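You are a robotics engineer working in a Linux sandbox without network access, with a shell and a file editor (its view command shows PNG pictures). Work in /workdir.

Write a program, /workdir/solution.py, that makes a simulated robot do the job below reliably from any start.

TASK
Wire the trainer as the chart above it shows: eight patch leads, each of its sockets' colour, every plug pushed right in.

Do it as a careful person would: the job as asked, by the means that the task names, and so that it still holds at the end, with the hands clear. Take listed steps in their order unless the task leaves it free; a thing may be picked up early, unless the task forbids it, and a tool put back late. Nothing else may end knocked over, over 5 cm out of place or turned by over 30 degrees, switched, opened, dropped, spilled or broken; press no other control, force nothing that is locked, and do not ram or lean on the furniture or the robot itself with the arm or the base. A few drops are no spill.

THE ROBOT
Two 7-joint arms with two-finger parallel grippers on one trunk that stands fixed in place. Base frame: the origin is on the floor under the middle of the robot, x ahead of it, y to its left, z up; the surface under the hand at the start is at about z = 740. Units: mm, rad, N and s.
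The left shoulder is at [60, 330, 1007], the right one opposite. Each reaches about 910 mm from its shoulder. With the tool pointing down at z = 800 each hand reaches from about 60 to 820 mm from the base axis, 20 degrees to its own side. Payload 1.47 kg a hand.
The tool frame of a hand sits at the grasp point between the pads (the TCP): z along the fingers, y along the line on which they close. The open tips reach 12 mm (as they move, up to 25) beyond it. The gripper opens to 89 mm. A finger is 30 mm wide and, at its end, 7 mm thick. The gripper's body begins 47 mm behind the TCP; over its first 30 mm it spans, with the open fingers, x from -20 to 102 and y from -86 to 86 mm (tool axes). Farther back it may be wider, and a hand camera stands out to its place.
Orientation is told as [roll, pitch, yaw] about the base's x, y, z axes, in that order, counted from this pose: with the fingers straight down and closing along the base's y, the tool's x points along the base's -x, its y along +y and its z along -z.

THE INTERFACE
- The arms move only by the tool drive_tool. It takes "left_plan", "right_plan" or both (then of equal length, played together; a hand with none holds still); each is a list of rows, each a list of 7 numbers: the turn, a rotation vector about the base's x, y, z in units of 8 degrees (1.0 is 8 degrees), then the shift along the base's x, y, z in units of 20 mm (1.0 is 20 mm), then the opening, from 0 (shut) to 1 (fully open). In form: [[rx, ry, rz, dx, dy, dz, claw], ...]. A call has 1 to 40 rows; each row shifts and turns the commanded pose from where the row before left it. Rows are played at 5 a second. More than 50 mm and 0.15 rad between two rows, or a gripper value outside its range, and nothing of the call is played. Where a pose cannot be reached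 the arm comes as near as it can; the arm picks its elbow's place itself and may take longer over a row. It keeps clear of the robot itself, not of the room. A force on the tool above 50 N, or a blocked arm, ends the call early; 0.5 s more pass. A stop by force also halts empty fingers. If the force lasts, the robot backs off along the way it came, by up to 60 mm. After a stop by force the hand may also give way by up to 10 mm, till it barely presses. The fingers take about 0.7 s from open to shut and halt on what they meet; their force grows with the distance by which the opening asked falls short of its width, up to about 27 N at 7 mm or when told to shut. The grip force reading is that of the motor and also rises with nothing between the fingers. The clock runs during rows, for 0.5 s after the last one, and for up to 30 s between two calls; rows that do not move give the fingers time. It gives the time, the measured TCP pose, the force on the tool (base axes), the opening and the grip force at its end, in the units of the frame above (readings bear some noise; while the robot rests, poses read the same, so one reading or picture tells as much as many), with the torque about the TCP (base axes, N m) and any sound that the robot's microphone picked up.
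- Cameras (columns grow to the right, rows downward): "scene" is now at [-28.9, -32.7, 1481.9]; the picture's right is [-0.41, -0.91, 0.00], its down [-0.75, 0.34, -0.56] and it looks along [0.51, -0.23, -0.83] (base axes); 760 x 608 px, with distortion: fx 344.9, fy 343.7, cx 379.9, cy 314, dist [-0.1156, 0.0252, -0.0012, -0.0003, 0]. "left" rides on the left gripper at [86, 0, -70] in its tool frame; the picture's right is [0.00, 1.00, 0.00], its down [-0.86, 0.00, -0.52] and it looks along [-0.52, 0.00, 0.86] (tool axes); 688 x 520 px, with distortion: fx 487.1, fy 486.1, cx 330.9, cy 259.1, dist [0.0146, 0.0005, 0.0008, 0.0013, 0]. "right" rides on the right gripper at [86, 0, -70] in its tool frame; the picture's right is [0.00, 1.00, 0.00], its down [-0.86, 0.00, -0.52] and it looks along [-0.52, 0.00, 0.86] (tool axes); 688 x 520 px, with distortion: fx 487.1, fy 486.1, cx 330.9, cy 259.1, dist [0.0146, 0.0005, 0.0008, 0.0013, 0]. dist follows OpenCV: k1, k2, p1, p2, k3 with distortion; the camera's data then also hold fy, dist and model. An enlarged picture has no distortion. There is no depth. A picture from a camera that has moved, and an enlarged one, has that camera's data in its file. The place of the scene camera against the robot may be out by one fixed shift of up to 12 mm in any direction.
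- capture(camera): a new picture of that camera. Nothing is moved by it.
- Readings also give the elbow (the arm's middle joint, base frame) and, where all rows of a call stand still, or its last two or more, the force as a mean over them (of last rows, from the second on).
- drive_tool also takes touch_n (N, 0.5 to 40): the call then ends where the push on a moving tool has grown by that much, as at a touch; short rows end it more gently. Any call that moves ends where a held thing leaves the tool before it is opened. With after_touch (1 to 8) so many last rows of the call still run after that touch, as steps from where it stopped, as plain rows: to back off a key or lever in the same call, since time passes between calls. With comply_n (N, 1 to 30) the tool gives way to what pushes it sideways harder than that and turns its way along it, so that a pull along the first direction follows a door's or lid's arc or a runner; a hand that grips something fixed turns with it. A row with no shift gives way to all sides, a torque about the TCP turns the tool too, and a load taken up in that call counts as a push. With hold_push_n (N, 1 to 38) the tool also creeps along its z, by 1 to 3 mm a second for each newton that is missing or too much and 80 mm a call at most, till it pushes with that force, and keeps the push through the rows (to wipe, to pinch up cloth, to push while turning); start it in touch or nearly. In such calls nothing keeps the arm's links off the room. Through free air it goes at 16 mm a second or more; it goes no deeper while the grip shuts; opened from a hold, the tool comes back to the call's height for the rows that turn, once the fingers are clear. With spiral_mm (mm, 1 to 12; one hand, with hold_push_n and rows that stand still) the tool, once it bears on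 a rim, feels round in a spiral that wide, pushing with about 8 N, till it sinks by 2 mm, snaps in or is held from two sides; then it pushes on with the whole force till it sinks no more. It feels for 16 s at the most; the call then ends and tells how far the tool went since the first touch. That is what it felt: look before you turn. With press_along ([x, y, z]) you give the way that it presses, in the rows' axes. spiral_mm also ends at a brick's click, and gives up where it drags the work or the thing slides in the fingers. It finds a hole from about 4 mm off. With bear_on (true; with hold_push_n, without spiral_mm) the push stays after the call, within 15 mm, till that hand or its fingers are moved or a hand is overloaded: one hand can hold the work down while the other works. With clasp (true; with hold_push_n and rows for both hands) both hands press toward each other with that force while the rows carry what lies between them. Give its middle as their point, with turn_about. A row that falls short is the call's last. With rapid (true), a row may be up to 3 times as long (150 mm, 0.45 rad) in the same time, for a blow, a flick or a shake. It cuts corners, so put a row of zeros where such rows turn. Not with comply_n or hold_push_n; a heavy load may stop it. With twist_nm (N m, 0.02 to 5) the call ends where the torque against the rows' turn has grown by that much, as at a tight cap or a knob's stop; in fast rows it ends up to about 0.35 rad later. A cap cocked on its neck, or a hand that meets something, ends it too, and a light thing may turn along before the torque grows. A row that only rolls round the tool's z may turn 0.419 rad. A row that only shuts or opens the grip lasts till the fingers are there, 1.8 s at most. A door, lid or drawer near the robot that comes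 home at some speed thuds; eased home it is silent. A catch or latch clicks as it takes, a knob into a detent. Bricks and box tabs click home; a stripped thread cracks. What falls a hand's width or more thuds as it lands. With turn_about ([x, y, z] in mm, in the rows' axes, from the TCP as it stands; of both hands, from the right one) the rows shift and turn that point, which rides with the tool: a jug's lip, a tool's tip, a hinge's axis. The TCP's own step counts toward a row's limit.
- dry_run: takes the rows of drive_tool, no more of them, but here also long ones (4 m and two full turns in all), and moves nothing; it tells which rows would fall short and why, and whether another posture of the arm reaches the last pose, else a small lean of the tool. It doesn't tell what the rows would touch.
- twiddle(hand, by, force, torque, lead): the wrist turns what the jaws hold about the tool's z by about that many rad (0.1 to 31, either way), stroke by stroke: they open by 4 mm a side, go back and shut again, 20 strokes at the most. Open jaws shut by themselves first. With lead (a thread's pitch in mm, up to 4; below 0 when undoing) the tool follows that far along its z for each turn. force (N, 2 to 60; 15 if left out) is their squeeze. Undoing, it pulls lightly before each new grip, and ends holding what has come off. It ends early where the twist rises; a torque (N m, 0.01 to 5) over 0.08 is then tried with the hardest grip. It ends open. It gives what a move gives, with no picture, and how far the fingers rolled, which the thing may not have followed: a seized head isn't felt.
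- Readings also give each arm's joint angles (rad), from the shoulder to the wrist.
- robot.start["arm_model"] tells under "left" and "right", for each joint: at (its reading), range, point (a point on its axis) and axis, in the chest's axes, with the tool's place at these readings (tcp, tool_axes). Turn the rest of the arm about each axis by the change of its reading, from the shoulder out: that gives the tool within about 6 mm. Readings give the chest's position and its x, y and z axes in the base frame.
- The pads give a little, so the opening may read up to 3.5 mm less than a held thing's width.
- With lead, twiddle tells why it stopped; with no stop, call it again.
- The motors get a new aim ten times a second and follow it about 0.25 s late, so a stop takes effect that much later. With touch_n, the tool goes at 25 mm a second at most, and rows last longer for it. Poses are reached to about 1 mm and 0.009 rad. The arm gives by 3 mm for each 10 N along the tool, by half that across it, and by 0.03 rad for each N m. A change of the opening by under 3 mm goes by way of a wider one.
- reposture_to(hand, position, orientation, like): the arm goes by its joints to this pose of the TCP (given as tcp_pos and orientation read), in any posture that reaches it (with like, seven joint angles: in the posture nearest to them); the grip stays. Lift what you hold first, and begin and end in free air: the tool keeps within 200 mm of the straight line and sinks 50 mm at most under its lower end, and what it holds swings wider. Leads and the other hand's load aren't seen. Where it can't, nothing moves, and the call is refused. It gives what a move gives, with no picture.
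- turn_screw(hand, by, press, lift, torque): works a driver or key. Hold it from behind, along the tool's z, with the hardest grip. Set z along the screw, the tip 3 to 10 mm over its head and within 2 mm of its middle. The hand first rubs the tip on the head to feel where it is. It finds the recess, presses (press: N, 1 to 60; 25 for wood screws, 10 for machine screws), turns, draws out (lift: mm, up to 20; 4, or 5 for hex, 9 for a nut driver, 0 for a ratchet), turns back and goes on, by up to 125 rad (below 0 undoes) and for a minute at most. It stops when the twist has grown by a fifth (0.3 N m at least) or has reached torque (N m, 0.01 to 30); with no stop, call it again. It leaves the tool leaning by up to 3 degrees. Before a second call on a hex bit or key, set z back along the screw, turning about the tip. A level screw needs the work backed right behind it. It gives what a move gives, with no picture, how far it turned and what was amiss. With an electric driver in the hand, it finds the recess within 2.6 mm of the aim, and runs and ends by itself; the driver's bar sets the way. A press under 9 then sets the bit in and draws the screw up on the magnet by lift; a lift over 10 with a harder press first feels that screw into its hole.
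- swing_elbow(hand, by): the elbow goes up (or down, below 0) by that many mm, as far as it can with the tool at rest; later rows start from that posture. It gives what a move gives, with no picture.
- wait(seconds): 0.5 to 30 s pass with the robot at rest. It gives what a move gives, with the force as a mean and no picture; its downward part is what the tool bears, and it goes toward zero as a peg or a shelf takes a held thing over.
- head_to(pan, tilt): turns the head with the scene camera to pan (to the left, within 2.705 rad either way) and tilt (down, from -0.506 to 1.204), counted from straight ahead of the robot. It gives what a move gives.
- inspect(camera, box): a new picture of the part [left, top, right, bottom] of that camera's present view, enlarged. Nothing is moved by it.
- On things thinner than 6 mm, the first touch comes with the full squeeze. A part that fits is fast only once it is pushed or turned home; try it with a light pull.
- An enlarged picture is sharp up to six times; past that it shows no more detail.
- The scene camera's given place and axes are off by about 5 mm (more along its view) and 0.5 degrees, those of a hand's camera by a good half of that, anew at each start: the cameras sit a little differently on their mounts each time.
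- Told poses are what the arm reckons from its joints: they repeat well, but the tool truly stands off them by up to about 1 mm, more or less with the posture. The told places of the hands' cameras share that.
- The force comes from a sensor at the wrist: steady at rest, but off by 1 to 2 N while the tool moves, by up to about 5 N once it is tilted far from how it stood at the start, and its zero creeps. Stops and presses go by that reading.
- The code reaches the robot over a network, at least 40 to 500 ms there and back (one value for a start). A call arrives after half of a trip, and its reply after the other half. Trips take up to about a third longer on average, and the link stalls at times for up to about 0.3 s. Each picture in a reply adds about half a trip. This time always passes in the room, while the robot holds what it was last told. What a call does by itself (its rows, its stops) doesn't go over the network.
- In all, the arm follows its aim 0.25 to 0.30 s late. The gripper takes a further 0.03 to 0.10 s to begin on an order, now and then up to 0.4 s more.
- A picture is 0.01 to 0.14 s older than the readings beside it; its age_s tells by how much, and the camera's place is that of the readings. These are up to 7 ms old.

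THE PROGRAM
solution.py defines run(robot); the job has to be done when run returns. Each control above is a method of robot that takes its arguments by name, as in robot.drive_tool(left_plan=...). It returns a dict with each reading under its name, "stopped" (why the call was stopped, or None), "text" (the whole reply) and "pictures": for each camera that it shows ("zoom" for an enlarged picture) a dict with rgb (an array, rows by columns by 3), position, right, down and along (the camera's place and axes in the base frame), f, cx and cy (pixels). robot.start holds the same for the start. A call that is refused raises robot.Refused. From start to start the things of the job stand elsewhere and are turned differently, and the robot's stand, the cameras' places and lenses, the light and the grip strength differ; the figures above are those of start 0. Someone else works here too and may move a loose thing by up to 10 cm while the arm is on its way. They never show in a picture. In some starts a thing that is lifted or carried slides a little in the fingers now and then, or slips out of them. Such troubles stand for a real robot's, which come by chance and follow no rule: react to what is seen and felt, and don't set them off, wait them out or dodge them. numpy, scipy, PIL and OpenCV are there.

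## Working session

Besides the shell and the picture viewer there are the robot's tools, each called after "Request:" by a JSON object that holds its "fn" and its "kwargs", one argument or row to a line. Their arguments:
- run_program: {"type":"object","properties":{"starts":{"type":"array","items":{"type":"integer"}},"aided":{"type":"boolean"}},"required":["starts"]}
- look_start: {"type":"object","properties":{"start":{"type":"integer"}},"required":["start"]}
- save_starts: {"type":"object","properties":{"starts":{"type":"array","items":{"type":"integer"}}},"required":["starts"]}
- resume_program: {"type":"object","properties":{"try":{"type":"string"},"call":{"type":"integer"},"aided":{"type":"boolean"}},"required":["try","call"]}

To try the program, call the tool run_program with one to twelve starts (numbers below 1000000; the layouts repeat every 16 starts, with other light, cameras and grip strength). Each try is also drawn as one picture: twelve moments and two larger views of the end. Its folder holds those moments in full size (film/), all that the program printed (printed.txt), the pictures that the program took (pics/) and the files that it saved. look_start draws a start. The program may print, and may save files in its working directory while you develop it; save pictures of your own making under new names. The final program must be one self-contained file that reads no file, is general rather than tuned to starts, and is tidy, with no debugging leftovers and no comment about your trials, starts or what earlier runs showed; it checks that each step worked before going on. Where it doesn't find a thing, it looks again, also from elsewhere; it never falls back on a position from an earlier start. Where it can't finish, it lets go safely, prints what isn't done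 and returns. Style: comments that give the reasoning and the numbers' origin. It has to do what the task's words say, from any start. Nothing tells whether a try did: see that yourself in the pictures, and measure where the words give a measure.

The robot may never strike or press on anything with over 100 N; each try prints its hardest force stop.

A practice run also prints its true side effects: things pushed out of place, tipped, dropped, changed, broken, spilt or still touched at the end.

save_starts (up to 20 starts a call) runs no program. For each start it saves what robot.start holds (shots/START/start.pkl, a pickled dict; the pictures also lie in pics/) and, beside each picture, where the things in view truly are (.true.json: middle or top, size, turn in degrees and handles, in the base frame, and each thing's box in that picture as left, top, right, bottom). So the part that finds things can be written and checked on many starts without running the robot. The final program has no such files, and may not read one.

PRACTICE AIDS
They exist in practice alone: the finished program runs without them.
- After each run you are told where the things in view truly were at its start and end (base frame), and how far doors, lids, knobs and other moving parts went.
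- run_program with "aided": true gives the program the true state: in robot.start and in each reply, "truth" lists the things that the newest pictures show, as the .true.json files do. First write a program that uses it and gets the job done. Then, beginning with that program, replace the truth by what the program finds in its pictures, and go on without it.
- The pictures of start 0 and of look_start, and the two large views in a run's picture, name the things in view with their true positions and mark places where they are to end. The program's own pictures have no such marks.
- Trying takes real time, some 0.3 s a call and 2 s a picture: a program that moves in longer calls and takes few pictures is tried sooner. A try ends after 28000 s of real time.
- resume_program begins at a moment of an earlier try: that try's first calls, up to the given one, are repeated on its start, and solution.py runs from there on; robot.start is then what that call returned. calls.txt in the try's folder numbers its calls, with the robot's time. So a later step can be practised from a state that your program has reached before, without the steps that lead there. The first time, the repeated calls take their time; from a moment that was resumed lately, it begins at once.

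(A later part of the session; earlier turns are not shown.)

```bash
cd /workdir && cat src/50_rig.py src/55_plans.py
```

```text
class Setback(Exception):
    """A step didn't work. The job then gets clear, looks again and goes on from what it finds."""


class Plan:
    """Ways for an arm through a line of poses: the postures in which they begin and end, and the
    cost of the worst posture on each. `pose` is the last pose, `cost` that of the best way."""

    def __init__(self, hand, first, last, costs, pose):
        self.hand, self.first, self.last, self.costs, self.pose = hand, first, last, costs, pose
        self.cost = costs.min(initial=np.inf)

    @classmethod
    def none(cls, hand):
        return cls(hand, np.zeros((0, 7)), np.zeros((0, 7)), np.zeros(0), None)


class Rig:
    """The robot's controls, in terms of poses (position, axes) and postures."""

    def __init__(self, robot):
        self.robot, self.now = robot, dict(robot.start)
        self.arms = {h: Arm(robot.start, h) for h in HANDS}
        self.claw = {h: float(np.clip(self.width(h) / FULL_OPEN, 0, 1)) for h in HANDS}
        self.aim = {h: self.pose(h) for h in HANDS}     # the commanded poses, from which rows count
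        self.parked = set()
        self.bench = None
        self.cords = np.zeros((0, 4))       # spheres round the plugged leads, which free travel keeps off
        self.sounds = ""                    # what has been heard since this was last emptied
        self.rng = np.random.default_rng(2)
        self.mounts = {}
        for hand in HANDS:
            picture = self.picture(hand)
            self.mounts[hand] = Mount(picture, self.pose(hand))
            self.mounts[hand].learn(picture, self.width(hand))

    def call(self, name, **args):
        try:
            reply = getattr(self.robot, name)(**args)
        except self.robot.Refused as refusal:
            DEV_log("refused", refusal)  # DEV
            raise Setback("%s was refused: %s" % (name, refusal))
        self.now.update(reply)
        self.sounds += "".join(line for line in reply["text"].splitlines() if line.startswith("heard"))
        DEV_call(self, name, args, reply)  # DEV
        return reply

    def pose(self, hand):
        return (np.array(self.now[hand + "_tcp_pos"], float),
                Rotation.from_euler("xyz", self.now[hand + "_orientation"]).as_matrix() @ TOOL_DOWN)

    def joints(self, hand):
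        return np.array(self.now[hand + "_joint angles"], float)

    def width(self, hand):
        return self.now[hand + "_grip_width"]

    def force(self, hand):
        return np.array(self.now[hand + "_ft_force"], float)

    def picture(self, camera):
        return self.call("capture", camera=camera)["pictures"][camera]

    def look(self, hand):
        picture, mount = self.picture(hand), self.mounts[hand]
        if not mount.known and self.width(hand) > FULL_OPEN - 3:
            mount.learn(picture, self.width(hand))
        return mount.view(picture, self.pose(hand), self.width(hand))

    def zoom(self, box):
        return View(self.call("inspect", camera="scene", box=[int(b) for b in box])["pictures"]["zoom"])

    def drive(self, hand, poses, speed=150.0, opening=None, rest=0, gently=False, **options):
        """Move the tool along straight lines through the poses, at about `speed` mm/s; `gently`, so
        that a hanging lead doesn't swing. Returns False if the move was stopped."""
        if opening is not None:
            self.claw[hand] = float(np.clip(opening / FULL_OPEN, 0, 1))
        path = [self.aim[hand]]
        for goal in poses:
            path += line_of_poses(path[-1], goal, min(speed / 5, 45), min(speed / 1100 + 0.02, 0.14))
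        path = (eased(path) if gently else path) + path[-1:] * rest
        for part in (path[k:k + 41] for k in range(0, len(path) - 1, 40)):
            rows = [[*(Rotation.from_matrix(b[1] @ a[1].T).as_rotvec(degrees=True) / 8).tolist(),
                     *((b[0] - a[0]) / 20).tolist(), self.claw[hand]] for a, b in zip(part, part[1:])]
            reply = self.call("drive_tool", **{hand + "_plan": rows}, **options)
            self.aim[hand] = part[-1]
            if "on the row's line" in reply["text"]:
                # After a touch the commanded pose stays on the way, as far along as the tool got.
                fine = part[:1] + [p for a, b in zip(part, part[1:]) for p in line_of_poses(a, b, 0.2)]
                self.aim[hand] = min(fine, key=lambda p: np.linalg.norm(p[0] - self.pose(hand)[0]))
            elif reply["stopped"] or "now the measured" in reply["text"]:
                self.aim[hand] = self.pose(hand)
            DEV_err(self, hand)  # DEV
            if reply["stopped"]:
                return False
        return True

    def grip(self, hand, opening):
        self.drive(hand, [], opening=opening, rest=1)

    def reposture(self, hand, q):
        """Go to a posture by the joints. False if the robot refuses."""
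        position, axes = self.arms[hand].pose(q)
        try:
            reply = self.call("reposture_to", hand=hand, position=position.tolist(), like=list(map(float, q)),
                              orientation=Rotation.from_matrix(axes @ TOOL_DOWN).as_euler("xyz").tolist())
        except Setback:
            return False
        self.aim[hand] = self.pose(hand) if reply["stopped"] else (position, axes)
        DEV_err(self, hand)  # DEV
        if reply["stopped"]:
            raise Setback("the %s arm was stopped: %s" % (hand, reply["stopped"]))
        return True

    def gaps(self, hand, Q, travelling=False):
        """Clearance of the links and of the hand. A plan for later leaves out an arm that will be
        parked by then, and the cords, between which the fingers have to work."""
        centres, radii = self.arms[OTHER[hand]].bulk(self.joints(OTHER[hand]))
        if travelling:
            centres, radii = np.vstack([centres, self.cords[:, :3]]), np.r_[radii, self.cords[:, 3]]
        return self.arms[hand].clearance(Q, self.bench, (centres, radii) if travelling or OTHER[hand] in self.parked else None)

    def posture_cost(self, hand, Q, hand_gap):
        links, tool = self.gaps(hand, Q)
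        cost = self.arms[hand].strain(Q) + np.clip(40 - links, 0, None) / 15
        return np.where((links > 8) & (tool > hand_gap), cost, np.inf)

    def plan(self, hand, poses, hand_gap=2.0, keep=20):
        """The ways in which an arm can carry its tool along straight lines through the poses."""
        Q = self.arms[hand].postures(poses[0], self.joints(hand))
        costs, chosen = self.posture_cost(hand, Q, hand_gap) if len(Q) else np.zeros(0), []
        for k in np.argsort(costs):
            if np.isfinite(costs[k]) and all(np.abs(Q[k] - Q[j]).max() > 0.3 for j in chosen):
                chosen.append(k)
        chosen = chosen[:keep]
        return self.extend(Plan(hand, Q[chosen], Q[chosen], costs[chosen], poses[0]), poses[1:], hand_gap)

    def extend(self, plan, poses, hand_gap=2.0):
        """The ways of a plan that get on through further poses."""
        for pose in poses:
            if not len(plan.costs):
                break
            steps, good = self.arms[plan.hand].follow(plan.last, line_of_poses(plan.pose, pose, 35, 0.2))
            along = self.posture_cost(plan.hand, steps.reshape(-1, 7), hand_gap).reshape(steps.shape[:2])
            costs = np.maximum(plan.costs, along.max(0))
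            good &= np.isfinite(costs)
            plan = Plan(plan.hand, plan.first[good], steps[-1][good], costs[good], pose)
        return plan

    def can_drive(self, hand, poses):
        """Whether the arm gets through these poses from its present posture."""
        here = self.joints(hand)[None]
        return self.extend(Plan(hand, here, here, np.zeros(1), self.aim[hand]), poses, 0.0).cost < np.inf

    def swivel_costs(self, starts, plan, anchor):
        """What it costs to go from each of some postures to each beginning of a plan by turning all
        joints evenly, with a plug in hand whose cord ends at `anchor`. The tool must keep near the
        straight way and turn little more than it has to, else the cord winds round the fingers."""
        share, shape = np.linspace(0, 1, 9)[:, None], (len(starts), len(plan.first), 9)
        Q = starts[:, None, None] + (plan.first - starts[:, None])[:, :, None] * share
        tcp, axes = (v.reshape(shape + v.shape[1:]) for v in self.arms[plan.hand].chain(Q.reshape(-1, 7))[:2])

        def angles(A, B):
            return np.arccos(np.clip(((A * B).sum((-2, -1)) - 1) / 2, -1, 1))

        held = usual_hold(None)
        stray = np.linalg.norm(tcp - tcp[:, :, :1] * (1 - share) - tcp[:, :, -1:] * share, axis=3).max(2)
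        detour = angles(axes[:, :, 1:], axes[:, :, :-1]).sum(2) - angles(axes[:, :, 0], axes[:, :, -1])
        stretch = np.linalg.norm(tcp + axes @ held.at(PLUG_LEN) - anchor, axis=3).max(2)
        height = self.bench.gap(tcp + axes @ held.at(-PIN_LEN)).min(2)
        costs = (stray / 80) ** 2 + (detour / 0.6) ** 2 + np.clip(stretch - 230, 0, None) / 10 + np.clip(65 - height, 0, None) / 6
        costs[(costs > 12) | (stretch > CORD_LEN - 5) | (axes[..., 2, 2].max(2) > 0.2)] = np.inf
        near = np.isfinite(costs)
        if near.any():
            links, tool = self.gaps(plan.hand, Q[near].reshape(-1, 7))
            costs[near] += np.where(((links > 8) & (tool > 12)).reshape(-1, 9).all(1), 0, np.inf)
        return costs + plan.costs

    def link(self, plan, following, anchor):
        """The ways of a plan from whose end the arm can swivel on into another plan."""
        if max(plan.cost, following.cost) == np.inf:
            return Plan.none(plan.hand)
        costs = np.maximum(plan.costs, self.swivel_costs(plan.last, following, anchor).min(1))
        good = np.isfinite(costs)
        return Plan(plan.hand, plan.first[good], plan.last[good], costs[good], following.pose)

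    def swivel(self, plan, anchor):
        """Turn the hand, with a plug in it, to the beginning of a plan."""
        hand = plan.hand
        for _ in range(4):
            costs = self.swivel_costs(self.joints(hand)[None], plan, anchor)[0]
            goal = plan.first[costs.argmin()]
            DEV_log("swivel", round(costs.min(), 1), round(plan.costs[costs.argmin()], 1), self.joints(hand), goal)  # DEV
            if costs.min() == np.inf:
                break
            if self.leg(hand, goal):
                return
            # Where reposture_to won't go, the tool is driven over the first third of the way.
            if not self.drive(hand, [self.arms[hand].pose(q) for q in np.linspace(self.joints(hand), goal, 10)[1:4]]):
                break
        raise Setback("the %s hand can't be turned with the lead in it" % hand)

    def effort(self, hand, Q):
        """A cost for the way from the present posture: the big joints count most."""
        return np.linalg.norm((Q - self.joints(hand)) * [1, 1, 0.8, 0.8, 0.5, 0.5, 0.35], axis=-1)

    def route(self, hand, goal):
        """Postures to pass on the way to `goal`, each reached by turning all joints evenly.
        None if no way is found."""
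        arm, start = self.arms[hand], self.joints(hand)
        ends = np.array([start, goal])
        end_gaps, end_places = np.array(self.gaps(hand, ends, True)), arm.chain(ends)[0]

        def clear(A, B):
            n = int(np.abs(B - A).max() / 0.12) + 3
            Q = (A + (B - A) * np.linspace(0, 1, n)[:, None, None]).reshape(-1, 7)
            # The links keep 15 mm clear and the hand 35, except near ends that are closer than that.
            away = np.linalg.norm(arm.chain(Q)[0][:, None] - end_places, axis=2)
            needed = np.minimum([[15], [35]], (end_gaps[:, None] - 3 + np.maximum(away - 30, 0) / 6).min(2))
            return (np.array(self.gaps(hand, Q, True)) > needed).all(0).reshape(n, -1).all(0)

        if clear(start[None], goal[None])[0]:
            return [goal]
        for spread in (0.2, 0.35, 0.6, 0.6, 1.0, 1.0):
            # Postures strewn about the straight way; one, or two in turn, are tried as a detour.
            share = self.rng.uniform(0.1, 0.9, (400, 1))
            via = np.clip(start + (goal - start) * share + self.rng.normal(size=(400, 7)) * spread,
                          arm.limits[:, 0] + 0.15, arm.limits[:, 1] - 0.15)
            via = via[clear(via, via)]
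            via = via[np.argsort(np.linalg.norm(via - start, axis=1) + np.linalg.norm(via - goal, axis=1))[:60]]
            if not len(via):
                continue
            first, last = clear(start[None], via), clear(via, goal[None])
            if (first & last).any():
                return [via[(first & last).argmax()], goal]
            pairs = np.array([(a, b) for a in via[first][:10] for b in via[last][:10]])
            if len(pairs):
                linked = clear(pairs[:, 0], pairs[:, 1])
                if linked.any():
                    return [*pairs[linked.argmax()], goal]
        return None

    def travel(self, hand, goals, costs):
        """Go through free air to the best of these postures that has a way to it. False if none has."""
        for k in np.argsort(costs + 0.7 * self.effort(hand, goals))[:4]:
            stops = self.route(hand, goals[k])
            if stops is not None and all(self.leg(hand, q) for q in stops):
                return True
        return False

    def leg(self, hand, q, splits=2):
        """reposture_to strays from an even turn of the joints where that takes the tool 200 mm
        off the straight line or 50 mm under it, so such a leg is halved."""
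        start = self.joints(hand)
        if np.abs(q - start).max() < 0.02:
            return True
        path = self.arms[hand].chain(np.linspace(start, q, 11))[0]
        stray = np.linalg.norm(path - np.linspace(path[0], path[-1], 11), axis=1).max()
        if stray < 170 and path[:, 2].min() > path[[0, -1], 2].min() - 40 and self.reposture(hand, q):
            return np.abs(self.joints(hand) - q).max() < 0.6
        return splits > 0 and self.leg(hand, (self.joints(hand) + q) / 2, splits - 1) and self.leg(hand, q, splits - 1)

    def reach(self, hand, options):
        """Travel to the best of [(pose, cost)] in free air."""
        goals, costs = np.zeros((0, 7)), np.zeros(0)
        for pose, extra in sorted(options, key=lambda o: o[1]):
            if len(goals) and (costs + 0.7 * self.effort(hand, goals)).min() < extra + 0.7:
                break
            plan = self.plan(hand, [pose], 30, keep=5)
            if len(plan.costs):
                clear = np.minimum(*self.gaps(hand, plan.first, True)) > 8
                goals, costs = np.vstack([goals, plan.first[clear]]), np.r_[costs, plan.costs[clear] + extra]
        return self.travel(hand, goals, costs)

    def look_at(self, hand, target, distance, tilts=(15, 30, 45), swing=20):
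        """A picture of a point from above, tilted toward the wall by one of `tilts`, or None."""
        mount, options = self.mounts[hand], []
        for tilt, turned in itertools.product(tilts, (0, -swing, swing, -2 * swing, 2 * swing)):
            way = turn(UP, turned) @ self.bench.way([1, 0, 0])
            along = np.sin(np.radians(tilt)) * way - np.cos(np.radians(tilt)) * UP
            right = np.cross(UP, way)
            axes = np.column_stack([right, np.cross(along, right), along]) @ mount.axes.T
            options.append(((target - along * distance - axes @ mount.eye, axes),
                            abs(tilt - tilts[0]) / 20 + abs(turned) / 25))
        return self.look(hand) if self.reach(hand, options) else None


# The fingers meet a plug at 60 degrees: steeper, the gripper would touch the trainer's face when
# the plug is in; flatter, the camera would touch the bench when it is picked up.
SLANT = 60.0
GRIP_BEHIND = 19.0      # the fingertip's middle behind the plug's face: 6 mm spare at the socket
OPEN, NARROW = 26.0, 18.5       # openings that fit between a lead's two plugs, and beside another lead
RELEASE = 17.0          # the opening that fits between sockets
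CROWDED = 30.0          # square mm of cords under the fingers: about a third of a crossing cord
HANG = 287.0            # how far a plug is lifted when the lead's other pin leaves the bench
ARC = 26.0              # the cord arcs out of a level plug, and hangs this far behind its tail
READY = 150.0           # the height at which the hand has room to swivel over the bench
HEADINGS = (45, 0, 90)  # of a held plug as its lead is laid, in degrees from the wall
PATIENCE = 12           # setbacks after which a lead is given up
DRAG = 70.0             # a plug dragged by a little more than its length lies in line with the pull

# How the fingers take a lying plug: at what angle to its pin, how far turned about the upright
# (180: with the camera over the pin), how far behind its face, and how wide open.
Grip = namedtuple("Grip", "slant twist behind opening", defaults=(SLANT, 0, GRIP_BEHIND, OPEN))
USUAL = Grip()


def skew(grip):
    """By how much the closing fingers turn the plug, as they bring it square to themselves."""
    return (grip.twist + 90) % 180 - 90


def squared(grip):
    return grip._replace(twist=grip.twist - skew(grip))


def grasp_pose(plug, bench, grip=USUAL):
    """The tool's pose round a lying plug, with the lowest corner of its pads on the bench."""
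    axes = turn(UP, grip.twist) @ hold_frame(plug.pin * [1, 1, 0], UP, grip.slant)
    tip = plug.at(grip.behind)
    tip[2] = bench.origin[2] + PAD_CORNER[0] * abs(axes[2, 0])
    return tip - PAD_CORNER[2] * axes[:, 2], axes


def crowding(plug, grip):
    """The square mm of cords, and of other plugs, where the fingers come down and close."""
    if plug.around is None:
        return 0.0, 0.0
    lean, half = np.cos(np.radians(grip.slant)), int(grip.opening / 2 + 8.5)      # a finger is 7 mm thick
    # Counted toward the pads' lowest corner, beyond which a leaning finger overhangs the bench.
    toward, aside = np.meshgrid(np.arange(-15, 16 + 12 * abs(lean)), np.arange(-half, half + 1.0))
    behind = toward * np.copysign(1, lean)
    c, s = np.cos(np.radians(grip.twist)), np.sin(np.radians(grip.twist))
    cells = tuple(np.rint([grip.behind + c * behind + s * aside, c * aside - s * behind]).astype(int) + AROUND)
    # Away from that corner the fingers slope up over a cord that lies flat.
    weight = np.where((15 - toward) * abs(lean) < 5, 1.0, 0.4)
    return float((plug.around[0][cells] * weight).sum()), float(plug.around[1][cells].sum())


def hover_pose(grasp):
    """From here the camera sees the plug ahead of the fingertips."""
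    return grasp[0] + 16 * UP - 80 * grasp[1][:, 2], grasp[1]


def shifted(pose, shift):
    return pose[0] + shift, pose[1]


def hanging_pose(bench, below, pin, height):
    """The tool's pose that holds a plug level along `pin`, with its cord hanging over a point."""
    return shifted(grasp_pose(Plug(None, below + (ARC + PLUG_LEN) * pin, pin), bench), height * UP)


def laying_poses(bench, free, pin):
    """With the held plug along `pin`: lower the hanging one and drag it till it lies as `free`.
    Held 180 mm high, the cord is just taut 145 mm from the lying plug's tail."""
    touch = free.at(-PIN_LEN - DRAG)
    return [hanging_pose(bench, touch, pin, HANG + 30), hanging_pose(bench, touch, pin, HANG - 10),
            hanging_pose(bench, free.at(PLUG_LEN + 145), pin, 180)]


def lead_line(bench, socket, free):
    """About where a lead with one plug in lies: straight out from its socket, then round to the free plug."""
    root, tail = bench.point([-105, SOCKETS[socket, 1], 0]), free.at(PLUG_LEN)
    corner = bench.point([bench.local(tail)[0] - 10, SOCKETS[socket, 1], 0])
    t = np.linspace(0, 1, 24)[:, None]
    return np.vstack([(1 - t) ** 2 * root + 2 * t * (1 - t) * corner + t ** 2 * tail, free.at(np.arange(34, -16, -8))])


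def nearest(points, others):
    """For each point, the distance to the nearest of the others."""
    return np.linalg.norm(points[:, None] - others, axis=2).min(1, initial=np.inf)


def as_held(plug, pose):
    """A plug in the axes of the tool."""
    return Plug(plug.colour, (plug.face - pose[0]) @ pose[1], plug.pin @ pose[1])


def usual_hold(colour, grip=USUAL):
    """The plug in the tool's axes after a grip. Pressing on the bench, the fingertips come about
    1.4 mm lower round it than its measures give."""
    plug = Plug(colour, (BODY_R + 1.4) * UP, [1, 0, 0])
    return as_held(plug, grasp_pose(plug, Bench(np.zeros(3), 0), squared(grip)))


def slant_of(held):
    return np.degrees(np.arctan2(-held.pin[0], held.pin[2]))


def pin_pose(held, tip, pin, back):
    """The tool's pose that puts the held plug's pin tip at a point, pointing along `pin`."""
    axes = hold_frame(pin, back, slant_of(held))
    return tip - axes @ held.at(-PIN_LEN), axes


class WayIn:
    """How a hand comes to a socket: it leans over the face toward `back`, which is
    `azimuth` degrees from up the slope toward the left."""

    def __init__(self, bench, hand, socket, azimuth):
        self.bench, self.hand, self.socket, self.azimuth = bench, hand, socket, azimuth
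        self.hole, self.out = bench.point(SOCKETS[socket]), bench.way(FACE_N)
        self.back = bench.way(turn(FACE_N, azimuth) @ FACE_UP)
        self.aside = np.cross(self.out, self.back)
        self.plan = None            # for the arm, from the entry in and out again

    def pose(self, held, out, back=0.0, aside=0.0):
        """The tool's pose with the pin's tip so many mm from the socket's mouth."""
        return pin_pose(held, self.hole + out * self.out + back * self.back + aside * self.aside,
                        -self.out, self.back)

    def standoff(self, held, aside=0.0):
        """Here the camera sees the socket past the plug, and bare face behind the plug."""
        return self.pose(held, 25, 42, aside + (0 if self.socket < 8 else -8 * np.sign(self.azimuth)))

    def entry(self):
        """Where the way in begins: above the plugs that are in, and the arcs of their cords."""
        held = usual_hold(None)
        position, axes = self.standoff(held)
        height = self.bench.local(position + axes @ held.at(-PIN_LEN))[2]
        return position + self.bench.way([-40, 0, (192 if self.socket < 8 else 130) - height]), axes

    def ready(self, plug):
        """Before the hand swivels to the entry, it holds its plug level in front of the trainer,
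        between the socket and a lying plug."""
        x, y, _ = self.bench.local(plug.at(PLUG_LEN))
        return self.bench.point([min(x, -150), (2 * SOCKETS[self.socket, 1] + y) / 3, 0])

    def way_out(self, pose):
        """Back along the fingers to where the plug can be seen, then clear of the cords."""
        seen = shifted(pose, -55 * pose[1][:, 2])
        return [seen, shifted(seen, 35 * self.back + 35 * self.out + 45 * UP)]

    def in_and_out(self, held):
        seated = self.pose(held, -PIN_LEN)
        return [self.standoff(held), seated, *self.way_out(seated)]

    def room(self, plugged):
        """How far the opening fingers stay from the plugs in other sockets."""
        if not plugged:
            return np.inf
        heights = np.arange(0, PLUG_LEN + 1, 3.0)
        position, axes = self.pose(usual_hold(None), -PIN_LEN)
        x, y, z = ((self.bench.point(SOCKETS[list(plugged), None] + heights[:, None] * FACE_N) - position) @ axes).T
        # Half the gripper's width along the tool, from pictures: pad, finger, its joint, knuckles.
        half = RELEASE / 2 + np.interp(z, [-47, -30, -20, -16, 7, 9], [42, 20, 20, 13.5, 13.5, 7])
        gaps = np.array([np.abs(x) - np.where(z > -47, 15, 20), np.abs(y) - half, z - PAD_CORNER[2]])
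        radius = np.interp(heights, [BODY_LEN, PLUG_LEN], [BODY_R, TAIL_R])[:, None]
        return (np.linalg.norm(np.maximum(gaps, 0), axis=0) - radius).min()


class Litter:
    """What the newest pictures showed lying on the bench: a map for each colour, and the plugs."""

    CELL = 2.0

    def __init__(self):
        self.corner = np.array([BENCH_FRONT - 30, -660.0])
        x, y = np.meshgrid(np.arange(self.corner[0], BENCH_BACK, self.CELL),
                           np.arange(self.corner[1], -self.corner[1], self.CELL), indexing="ij")
        self.cells = np.stack([x, y, np.full_like(x, 3.0)], -1)
        self.maps = {colour: np.zeros(x.shape, bool) for colour in COLOURS}
        self.plugs = []

    def note(self, view, bench, plugged):
        """Take in a picture. Returns the plugs that it shows."""
        free = 1 - hidden_mask(view, bench, plugged)
        free[[0, -1]] = free[:, [0, -1]] = 0
        plane = bench.point(self.cells)
        seen = (view.sample(free, plane) > 0) & (np.linalg.norm(plane - view.eye, axis=2) < 700)
        for colour, chance in view.colours().items():
            self.maps[colour][seen] = view.sample(chance, plane)[seen] > 0.25
        found = lying_plugs(view, bench, plugged)
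        for plug in found:
            plug.around = surroundings(view, plug, found)
        self.plugs = found + [p for p in self.plugs
                              if not seen[self.index(bench, p.at(np.array([-5, 20, 45])))].all()
                              and all(np.linalg.norm(p.at(15) - q.at(15)) > 12 for q in found)]
        return found

    def index(self, bench, points):
        k = np.rint((bench.local(points)[..., :2] - self.corner) / self.CELL).astype(int)
        return tuple(np.moveaxis(np.clip(k, 0, np.array(self.cells.shape[:2]) - 1), -1, 0))

    def joined(self, bench, plug):
        """The cells that its colour runs on to from a plug, and the other plugs there, nearest first."""
        # Grown by a cell or two, a cord is still in one piece where another one crosses it.
        parts = ndimage.label(ndimage.binary_dilation(self.maps[plug.colour], iterations=2))[0]
        mine = np.isin(parts, parts[self.index(bench, plug.at(np.arange(5, 40, 5)))]) & (parts > 0)
        others = [p for p in self.plugs if p.colour == plug.colour and mine[self.index(bench, p.at(15))]
                  and np.linalg.norm(p.at(15) - plug.at(15)) > 12]
        return mine, sorted(others, key=lambda p: np.linalg.norm(p.face - plug.face))

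    def without(self, bench, plug, mates=1):
        """The litter as it will be once a plug's lead is lifted, with `mates` more plugs on the bench."""
        (cells, others), rest = self.joined(bench, plug), copy.copy(self)
        # More plugs than that mean that another lead touches this one, and can't be told from it.
        if len(others) <= mates:
            rest.maps = {**self.maps, plug.colour: self.maps[plug.colour] & ~cells}
        rest.plugs = [p for p in self.plugs if p not in others[:mates] and not p.matches(plug)]
        return rest

    def add(self, bench, plug):
        """Enter a plug that has been laid down but not yet seen."""
        self.maps[plug.colour][self.index(bench, plug.at(np.arange(-PIN_LEN, 100, self.CELL)))] = True

    def room(self, colours=COLOURS):
        """For each cell, the distance to the nearest lead."""
        return cv2.distanceTransform(1 - np.any([self.maps[c] for c in colours], axis=0).astype(np.uint8),
                                     cv2.DIST_L2, 3).clip(0, 500) * self.CELL
```

```bash
cd /workdir && sed -n 1,400p src/60_job.py
```

```text
# How a lead is handled on the way to its first socket: the arm's plan, the poses that lift the lead,
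# carry it over and lay its free plug down, and that plug as it is to lie.
Laying = namedtuple("Laying", "cost plan lift over lay free")


class Lead:
    """One line of the chart."""

    def __init__(self, upper, lower, colour):
        self.upper, self.lower, self.colour = upper, lower, colour
        self.free = None        # its plug on the bench, as last seen or as it was laid
        self.setbacks = 0

    def covers(self, socket):
        """Once finished, a lead hangs in a loop over the lower row, as far as one column beyond its
        upper socket. A plug put in there afterwards would pinch the cord."""
        return min(self.lower, self.upper + 7) <= socket <= max(self.lower, self.upper + 9)


class Job:
    """Each lead is lifted by one plug, which goes into the lower socket; on the way there its other
    plug is laid in front of the trainer, from where it is later taken to the upper socket. So one
    hand is enough for a lead, and the two take turns."""

    def __init__(self, robot):
        self.rig = Rig(robot)
        self.litter = Litter()
        self.colours, self.leads = [None] * 16, []
        self.plugged = set()        # sockets that have their plug
        self.begun = []             # leads in the order in which they were laid out
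        self.failed = []            # plugs as they lay when a try to take them failed
        self.held = None            # the plug last gripped, in the tool's axes
        self.near = {}              # hand: the bench frame as its camera last saw it from close by
        self.trouble = None         # the last setback

    @property
    def bench(self):
        return self.rig.bench

    def anchor(self, lead):
        """The socket of a lead that has just one plug in, else None."""
        ends = self.plugged & {lead.upper, lead.lower}
        return ends.pop() if len(ends) == 1 else None

    def waiting(self, colour=None):
        return [lead for lead in self.begun if self.anchor(lead) is not None and colour in (None, lead.colour)]

    def owned(self, plug):
        return any(plug.matches(lead.free) for lead in self.waiting())

    def set_plugged(self, sockets):
        """A cord arcs out of its plug, and a finished lead's loop stands about 85 mm off the face."""
        self.plugged = sockets
        spheres = [(SOCKETS[s] + 60 * FACE_N, 40) for s in sockets] + [
            ((SOCKETS[lead.upper] + SOCKETS[lead.lower]) / 2 + [-85, 0, 25], 60)
            for lead in self.leads if {lead.upper, lead.lower} <= sockets]
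        self.rig.cords = np.array([[*self.bench.point(centre), radius] for centre, radius in spheres]).reshape(-1, 4)

    # ---- finding the trainer and reading the chart ----

    def wide_views(self):
        """Pictures in which to seek the trainer, from more and more places."""
        rig = self.rig
        view = View(rig.robot.start["pictures"]["scene"])
        middle = [*view.size * 0.25, *view.size * 0.75]
        yield view
        yield rig.zoom(middle)
        for hand in HANDS:
            yield rig.look(hand)
        for hand in HANDS:
            # The hands start high over the bench, and may be what hides it.
            rig.drive(hand, [shifted(rig.pose(hand), [-30, 130 * SIDE[hand], 20])])
            yield rig.look(hand)
        yield rig.zoom(middle)
        for tilt in (0.9, 0.6):
            for pan in (0.0, 0.45, -0.45, 0.9, -0.9):
                rig.call("head_to", pan=pan, tilt=tilt)
                yield rig.zoom(middle)

    def note_colours(self, view, bench):
        self.colours = [new or old for old, new in zip(self.colours, socket_colours(view, bench))]

    def find_bench(self):
        """Find the trainer roughly, then to a millimetre with a hand's camera."""
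        rig = self.rig
        rough = next((b for b in (find_trainer(v, BENCH_Z) for v in self.wide_views()) if b), None)
        if rough is None:
            raise Setback("the trainer isn't in sight")
        rig.bench = Bench([*rough.origin[:2], BENCH_Z], rough.yaw)
        first = HANDS[int(rough.origin[1] < 0)]
        for (distance, aside), hand in itertools.product(((420, 30), (470, 70)), (first, OTHER[first])):
            self.begin(hand)
            view = rig.look_at(hand, self.bench.point([-60, aside * SIDE[hand], 50]), distance, (30, 15, 45), 40)
            bench = view and find_trainer(view, BENCH_Z)
            if bench:
                self.note_colours(view, bench)
                rig.bench = refit_bench(bench, [(view, ring_pixels(view, bench, self.colours))])
                self.litter.note(view, self.bench, ())
                DEV_log("bench", self.bench.origin, np.degrees(self.bench.yaw))  # DEV
                return
        raise Setback("no hand's camera could make out the sockets")

    def scene_view(self, corners):
        """An enlarged picture of these bench-frame points, with the head turned to them."""
        rig, corners = self.rig, self.bench.point(corners)
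        way = corners.mean(0) - View(rig.robot.start["pictures"]["scene"]).eye
        rig.call("head_to", pan=float(np.arctan2(way[1], way[0])),
                 tilt=float(min(1.2, np.arctan2(-way[2], np.hypot(*way[:2])))))
        view = View(rig.picture("scene"))
        uv = view.project(corners)
        return rig.zoom([*np.maximum(uv.min(0) - 8, 0), *np.minimum(uv.max(0) + 8, view.size)])

    def learn_chart(self):
        for hand in HANDS:
            self.park(hand)
        corners = [(x, y, z) for x, z in ((BOX_FRONT, 20), (BENCH_BACK, 440)) for y in (-CHART_SIDE, CHART_SIDE)]
        for hand in (None,) + HANDS:
            if hand is None:
                view = self.scene_view(corners)
                # The scene camera's place is too uncertain to go by the bench frame of the hands.
                bench = find_trainer(view, BENCH_Z) or self.bench
            else:
                self.begin(hand)
                view = self.rig.look_at(hand, self.bench.point(CHART_FOOT + 90 * CHART_UP), 500, (60, 50, 70))
                bench = self.bench
            if view:
                self.note_colours(view, bench)
                self.leads = [Lead(upper, lower, self.colours[lower]) for upper, lower in read_chart(view, bench, self.colours)]
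                if self.leads:
                    return
        raise Setback("the chart can't be read")

    # ---- taking turns ----

    def park(self, hand):
        """Put a hand high up at its own side, out of the other one's way and out of the picture."""
        if hand not in self.rig.parked and self.rig.reach(hand, [
                ((self.bench.point([x, y * SIDE[hand], 350]), TOOL_DOWN), (560 - y) / 80 + abs(x + 150) / 150)
                for x in (-60, -150, -260) for y in (560, 490, 420)]):
            self.rig.parked.add(hand)

    def begin(self, hand):
        self.park(OTHER[hand])
        self.rig.parked.discard(hand)

    def at_work(self):
        """The hands, the one that is out first."""
        return sorted(HANDS, key=lambda h: h in self.rig.parked)

    def go(self, hand, poses, speed=150.0, **options):
        """Drive through the poses, and make sure that the tool got there."""
        rig = self.rig
        if not rig.drive(hand, poses, speed, **options):
            raise Setback("the %s hand was stopped: %s" % (hand, rig.now["stopped"]))
        position, axes = rig.pose(hand)
        if np.linalg.norm(position - poses[-1][0]) > 6 or angle_between(axes, poses[-1][1]) > 0.06:
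            raise Setback("the %s hand fell short of its pose" % hand)

    def holding(self, hand):
        """A plug's 13 mm read as about 12 between the pads."""
        return self.rig.claw[hand] == 0 and self.rig.width(hand) > 9

    def check_hold(self, hand):
        if not self.holding(hand):
            raise Setback("the %s plug slipped out of the fingers" % self.held.colour)

    # ---- plugs on the bench ----

    def survey(self, hand, spot, distance=440, **options):
        """Look at a part of the bench. Returns the picture and the plugs that lie there."""
        view = self.rig.look_at(hand, self.bench.point([*spot, 0]), distance, **options)
        found = self.litter.note(view, self.bench, self.plugged) if view else []
        DEV_log("survey", np.round(spot), " ".join("%s(%d,%d) %.2f c%d" % (p.colour[0], *self.bench.local(p.face)[:2], p.outline, p.crowding) for p in found))  # DEV
        return view, found

    def hand_room(self, pose):
        """How far the gripper and its camera stay from the plugs that are in, and their cords' first stretch."""
        centres, radii = map(np.array, zip(*Arm.HAND_BALLS))
        plugs = self.bench.point(SOCKETS[list(self.plugged), None] + np.outer([20, 40, 60], FACE_N)).reshape(-1, 1, 3)
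        return (np.linalg.norm(pose[0] + centres @ pose[1].T - plugs, axis=2) - radii).min(initial=np.inf)

    def plan_taking(self, hand, plug, onward=lambda grasp: [], **style):
        """A plan from over a lying plug, round it, and on through the poses onward(grasp)."""
        grasp = grasp_pose(plug, self.bench, **style)
        if min(self.hand_room(shifted(grasp, height * UP)) for height in (0, 35, 70)) < 12:
            return Plan.none(hand)
        return self.rig.plan(hand, [hover_pose(grasp), grasp, *onward(grasp)])

    def failures(self, plug):
        return sum(plug.matches(p, 8) for p in self.failed)

    def look_closely(self, hand, plug):
        """A lying plug as seen from just over it. Its own cord may stand up between it and the camera;
        a step to the side then uncovers it, and the earlier picture tells what really lies against it."""
        rig, hover, best, crowding = self.rig, self.rig.aim[hand], None, np.inf
        for aside in (0, 14, -14):
            if aside:
                self.go(hand, [shifted(hover, aside * hover[1][:, 1] + 10 * UP)], 80)
            view = rig.look(hand)
            for seen in self.litter.note(view, self.bench, self.plugged):
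                if seen.matches(plug, 18):
                    best = seen if best is None or seen.outline > best.outline else best
                    crowding = min(crowding, seen.crowding, plug.crowding if seen.matches(plug, 4) else np.inf)
                    DEV_log("close look", seen.face - plug.face, seen.outline, "crowding", round(seen.crowding))  # DEV
            if best and best.outline > 0.6 and crowding < CROWDED:
                break
        if best:
            best.crowding = crowding
        elif coloured(view, plug, [plug.colour]) < 0.9:
            raise Setback("the %s plug isn't where it was" % plug.colour)
        return best or plug

    def take(self, plug, plan, crowd_limit, **style):
        """Pick up a lying plug."""
        rig, hand = self.rig, plan.hand
        self.begin(hand)
        self.failed.append(plug)
        opening = OPEN + 0.6 * abs(style.get("twist", 0))
        if abs(rig.width(hand) - opening) > 3:
            rig.grip(hand, opening)
        if not rig.travel(hand, plan.first, plan.costs):
            raise Setback("no way to the %s plug" % plug.colour)
        plug = self.look_closely(hand, plug)
        if plug.crowding > crowd_limit:
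            raise Setback("another lead lies against the %s plug" % plug.colour)
        grasp = grasp_pose(plug, self.bench, **style)
        # Straight down, so that the camera doesn't shove the plug along by its cord.
        # The last stretch, a little more than the height of two plugs, is felt for.
        self.go(hand, [shifted(grasp, 75 * UP), shifted(grasp, 28 * UP)], 110)
        if rig.drive(hand, [shifted(grasp, 8 * UP)], 25, touch_n=4.0):
            rig.drive(hand, [shifted(grasp, -5 * UP)], 15, touch_n=2.0)
        DEV_log("touch", rig.pose(hand)[0] - grasp[0])  # DEV
        if rig.pose(hand)[0][2] - grasp[0][2] > 5.5:
            raise Setback("the fingers came down on something")
        rig.look(hand)  # DEV
        rig.grip(hand, 0)
        # On the cone they would close further, and on a plug and a cord less far.
        if not 11.2 < rig.width(hand) < 14:
            rig.grip(hand, opening)
            raise Setback("the fingers didn't close on the %s plug alone" % plug.colour)
        self.failed.pop()
        self.held = usual_hold(plug.colour, style.get("slant", SLANT))

    def lanes(self, lead, socket, litter):
        """Where a lead's free plug may be laid while the other is in this socket, as (cost, plug),
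        best first: on bare bench in front of the trainer and along it, pointing away from the socket."""
        bench, room, same, options = self.bench, litter.room(), litter.room([lead.colour]), {}
        kin = [other.free.face for other in self.waiting(lead.colour) if other is not lead]
        # A lead that has to wait lies farthest out, and on no other lead.
        waits = any(lead.covers(s) for s in set(range(8, 16)) - self.plugged - {lead.lower})
        for x, toward, lean, far in itertools.product((-150, -170, -190, -210), (1, -1), (0, 15), (70, 100, 130, 160)):
            pin = turn(UP, toward * lean) @ [0, toward, 0]
            tail = np.array([x, SOCKETS[socket, 1] + toward * far, BODY_R])
            plug = Plug(lead.colour, bench.point(tail + PLUG_LEN * pin), bench.way(pin))
            body, dragged = (litter.index(bench, plug.at(np.arange(a, b, 8))) for a, b in ((-16, 70), (-PIN_LEN - DRAG, -16)))
            cord = bench.point(np.linspace(tail, [-110, SOCKETS[socket, 1], 0], 20))
            covered = sum(np.linalg.norm(cord - p.at(GRIP_BEHIND), axis=1).min() < 30 for p in litter.plugs)
            cost = (max(0, 42 - room[body].min()) / 5 + max(0, 20 - room[dragged].min()) / 12
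                    + max(0, 60 - same[body].min()) / 30 + sum(max(0, 100 - np.linalg.norm(plug.face - p)) / 25 for p in kin)
                    + max(0, 60 - self.hand_room(grasp_pose(plug, bench))) / 15
                    + max(0, BENCH_FRONT + 40 - (tail + (PLUG_LEN + PIN_LEN + DRAG) * pin)[0]) / 15
                    # At 205 mm from tail to tail the cord has too little slack to curl up behind the plug.
                    + abs(np.linalg.norm(tail - SOCKETS[socket] - PLUG_LEN * FACE_N) - 205) / 22
                    + ((x + 210) / 40 + max(0, 15 - room[litter.index(bench, cord)].min()) / 15 + 1.5 * covered
                       if waits else abs(x + 180) / 60))
            options.setdefault((toward, far, x < -180), []).append((cost, plug))
        # Of lanes that are much the same to the arm, only the best is kept.
        return sorted((min(alike, key=lambda o: o[0]) for alike in options.values()), key=lambda o: o[0])

    def places(self, hand, plug, least):
        """Where a loose plug may be moved to, as (cost, plug): at a hand's side of the trainer, at least
        so far from where it lies, clear of other leads and pointing away from that side."""
        bench, room, found = self.bench, self.litter.room(), []
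        for x, y, swing in itertools.product(range(-190, -60, 30), range(40, 400, 30), (0, -20, 20, -45, 45, -90, 90, 135, -135, 180)):
            place = Plug(plug.colour, bench.point([x, y * SIDE[hand], BODY_R]), turn(UP, swing) @ plug.pin)
            away = np.linalg.norm(place.face - plug.face)
            if (x < -125 or y > 230) and away >= least and bench.local(place.at(PLUG_LEN))[0] > BENCH_FRONT + 40:
                clear = room[self.litter.index(bench, place.at(np.arange(-10, 50, 10)))].min()
                found.append((away / 120 + max(0, 40 - clear) / 5 + 2 * (1 + bench.way([0, SIDE[hand], 0]) @ place.pin), place))
        return found

    @staticmethod
    def least_turned(places, pin):
        """The places in order, for a plug that now points along `pin`."""
        pin = unit(pin * [1, 1, 0])
        return [p for _, p in sorted(places, key=lambda o: o[0] + np.arccos(np.clip(o[1].pin @ pin, -1, 1)))]

    def put_down(self, hand, grasp):
        """Lower the held plug from just over this pose, let it go and back off."""
        rig = self.rig
        rig.drive(hand, [shifted(grasp, -3 * UP)], 20, touch_n=2.0)
        rig.grip(hand, OPEN)
        self.go(hand, [shifted(rig.aim[hand], 60 * UP), hover_pose(grasp)], 120)

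    def move_plug(self, hand, plug, places, usable):
        """Take a plug by any grip that reaches it, and lay it at the best of the places at which
        usable(place) holds. Returns it as it was laid, or None if there is no way."""
        # Upright fingers keep the camera well off the cord.
        styles = sorted((abs(slant - 85) / 30 + abs(twist) / 12, slant, twist)
                        for slant in (60, 75, 90, 105, 120) for twist in (0, -15, 15, -30, 30))
        styles = list(itertools.islice((dict(slant=s, twist=t) for _, s, t in styles
                                        if self.plan_taking(hand, plug, slant=s, twist=t).cost < 7), 4))
        places = filter(usable, self.least_turned(places, plug.pin)[:24]) if styles else ()
        for place, style in ((p, s) for p in itertools.islice(places, 4) for s in styles):
            # Closing fingers turn the plug square to themselves, so the twist isn't put down with it.
            target = grasp_pose(place, self.bench, style["slant"])

            def onward(grasp):
                return [shifted(grasp, 60 * UP), shifted(target, 60 * UP), shifted(target, 16 * UP)]

            plan = self.plan_taking(hand, plug, onward, **style)
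            if plan.cost < 7:
                DEV_log("move plug", plug.colour, self.bench.local(plug.face), "to", self.bench.local(place.face), place.pin, style, plan.cost)  # DEV
                self.take(plug, plan, np.inf, **style)
                self.go(hand, onward(self.rig.aim[hand]), 120)
                self.put_down(hand, target)
                return place
        return None

    def set_aside(self, hand, lead):
        """Lay the held plug on the bench, in front of the trainer."""
        rig, bench, anchor = self.rig, self.bench, self.anchor(lead)
        pose = rig.pose(hand)
        x, _, z = bench.local(pose[0])
        clear = [shifted(pose, bench.way(30 * FACE_N)), shifted(pose, bench.way([min(-20, -170 - x), 0, max(20, 180 - z)]))]
        lanes = self.lanes(lead, lead.lower if anchor is None else anchor, self.litter)
        for place in self.least_turned(lanes, pose[1] @ self.held.pin + 2 * pose[1][:, 2]):
            for slant in (SLANT, 75):
                target = grasp_pose(place, bench, slant)
                poses = clear + [shifted(target, 80 * UP), shifted(target, 28 * UP)]
                if rig.can_drive(hand, poses):
                    lead.free = place
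                    self.go(hand, poses, 100)
                    self.put_down(hand, target)
                    return
        # The hand can't be turned to lay it flat: it lets go as low as it gets.
        lead.free = Plug(lead.colour, clear[-1][0], pose[1] @ self.held.pin)
        self.go(hand, clear, 100)
        rig.drive(hand, [shifted(clear[-1], -bench.local(clear[-1][0])[2] * UP)], 25, touch_n=3.0)
        rig.grip(hand, OPEN)

    # ---- sockets ----

    def way_in(self, socket, hand):
        """The best way for a hand into a socket, between the plugs already there, or None."""
        held, liked = usual_hold(None), (35 if socket < 8 else 80)
        options = []
        for azimuth in (90, 80, 70, 55, 47, 40, 33, 25, 15, 0, -20, -38, -75):
            way = WayIn(self.bench, hand, socket, azimuth * SIDE[hand])
            room = way.room(self.plugged - {socket})
            if room > (2.5 if socket < 8 else -1):
                options.append((abs(azimuth - liked) / 20 + max(0, 8 - room) / 4, way))
        best = (np.inf, None)
        for cost, way in sorted(options, key=lambda o: o[0]):
            if cost < best[0]:
                way.plan = self.rig.plan(hand, [way.entry(), *way.in_and_out(held)], keep=30)
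                best = min(best, (cost + way.plan.cost, way), key=lambda o: o[0])
        DEV_log("way in", socket, hand, round(best[0], 1), best[1] and best[1].azimuth)  # DEV
        return best[1] if best[0] < 9 else None

    def ways_in(self, socket, first):
        ways = [way for way in (self.way_in(socket, hand) for hand in (first, OTHER[first])) if way]
        if not ways:
            raise Setback("neither hand can get at socket %d" % socket)
        return ways

    def line_up(self, way):
        """From the standoff, measure the socket and how the plug sits in the fingers."""
        rig, hand = self.rig, way.hand
        bench, held = self.near.get(hand, self.bench), None
        free = [s for s in range(16) if s not in self.plugged and np.linalg.norm(SOCKETS[s] - SOCKETS[way.socket]) < 130]
        # The lead's own cord may hide the socket; a step to the side uncovers it.
        for aside in (0, 13, -13):
            self.go(hand, [way.standoff(self.held, aside)], 80)
            self.check_hold(hand)
            view = rig.look(hand)
            held = held or gripped_plug(view, rig.pose(hand), usual_hold(self.held.colour))
            rings = ring_pixels(view, bench, self.colours, free)
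            if rings:
                bench = self.near[hand] = refit_bench(bench, [(view, rings)], free_yaw=False)
            way.hole = bench.point(SOCKETS[way.socket])
            if way.socket in rings:
                way.hole = view.on_plane(rings[way.socket], way.hole, way.out)[0]
            DEV_log("rings", list(rings), "bench", bench.origin - self.bench.origin, "hole", way.hole - bench.point(SOCKETS[way.socket]))  # DEV
            if held and (way.socket in rings or len(rings) > 3):
                break
        if held is None or not 48 < slant_of(held) < 76 or not rig.can_drive(hand, way.in_and_out(held)):
            raise Setback("the %s plug sits badly in the fingers" % self.held.colour)
        self.held = held

    def tip(self, way):
        """The held pin's tip from the socket's mouth: how deep in, how far back, how far aside."""
        position, axes = self.rig.pose(way.hand)
        return np.array([-way.out, way.back, way.aside]) @ (position + axes @ self.held.at(-PIN_LEN) - way.hole)

    def probe(self, way, hops):
        """Feel for the socket at each of the offsets in turn. Returns the one at which the pin went in.
        The pin is lifted between tries, since sliding it over the face turns the plug in the fingers."""
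        rig, hand, clear = self.rig, way.hand, 9.0
        for hop in hops:
```

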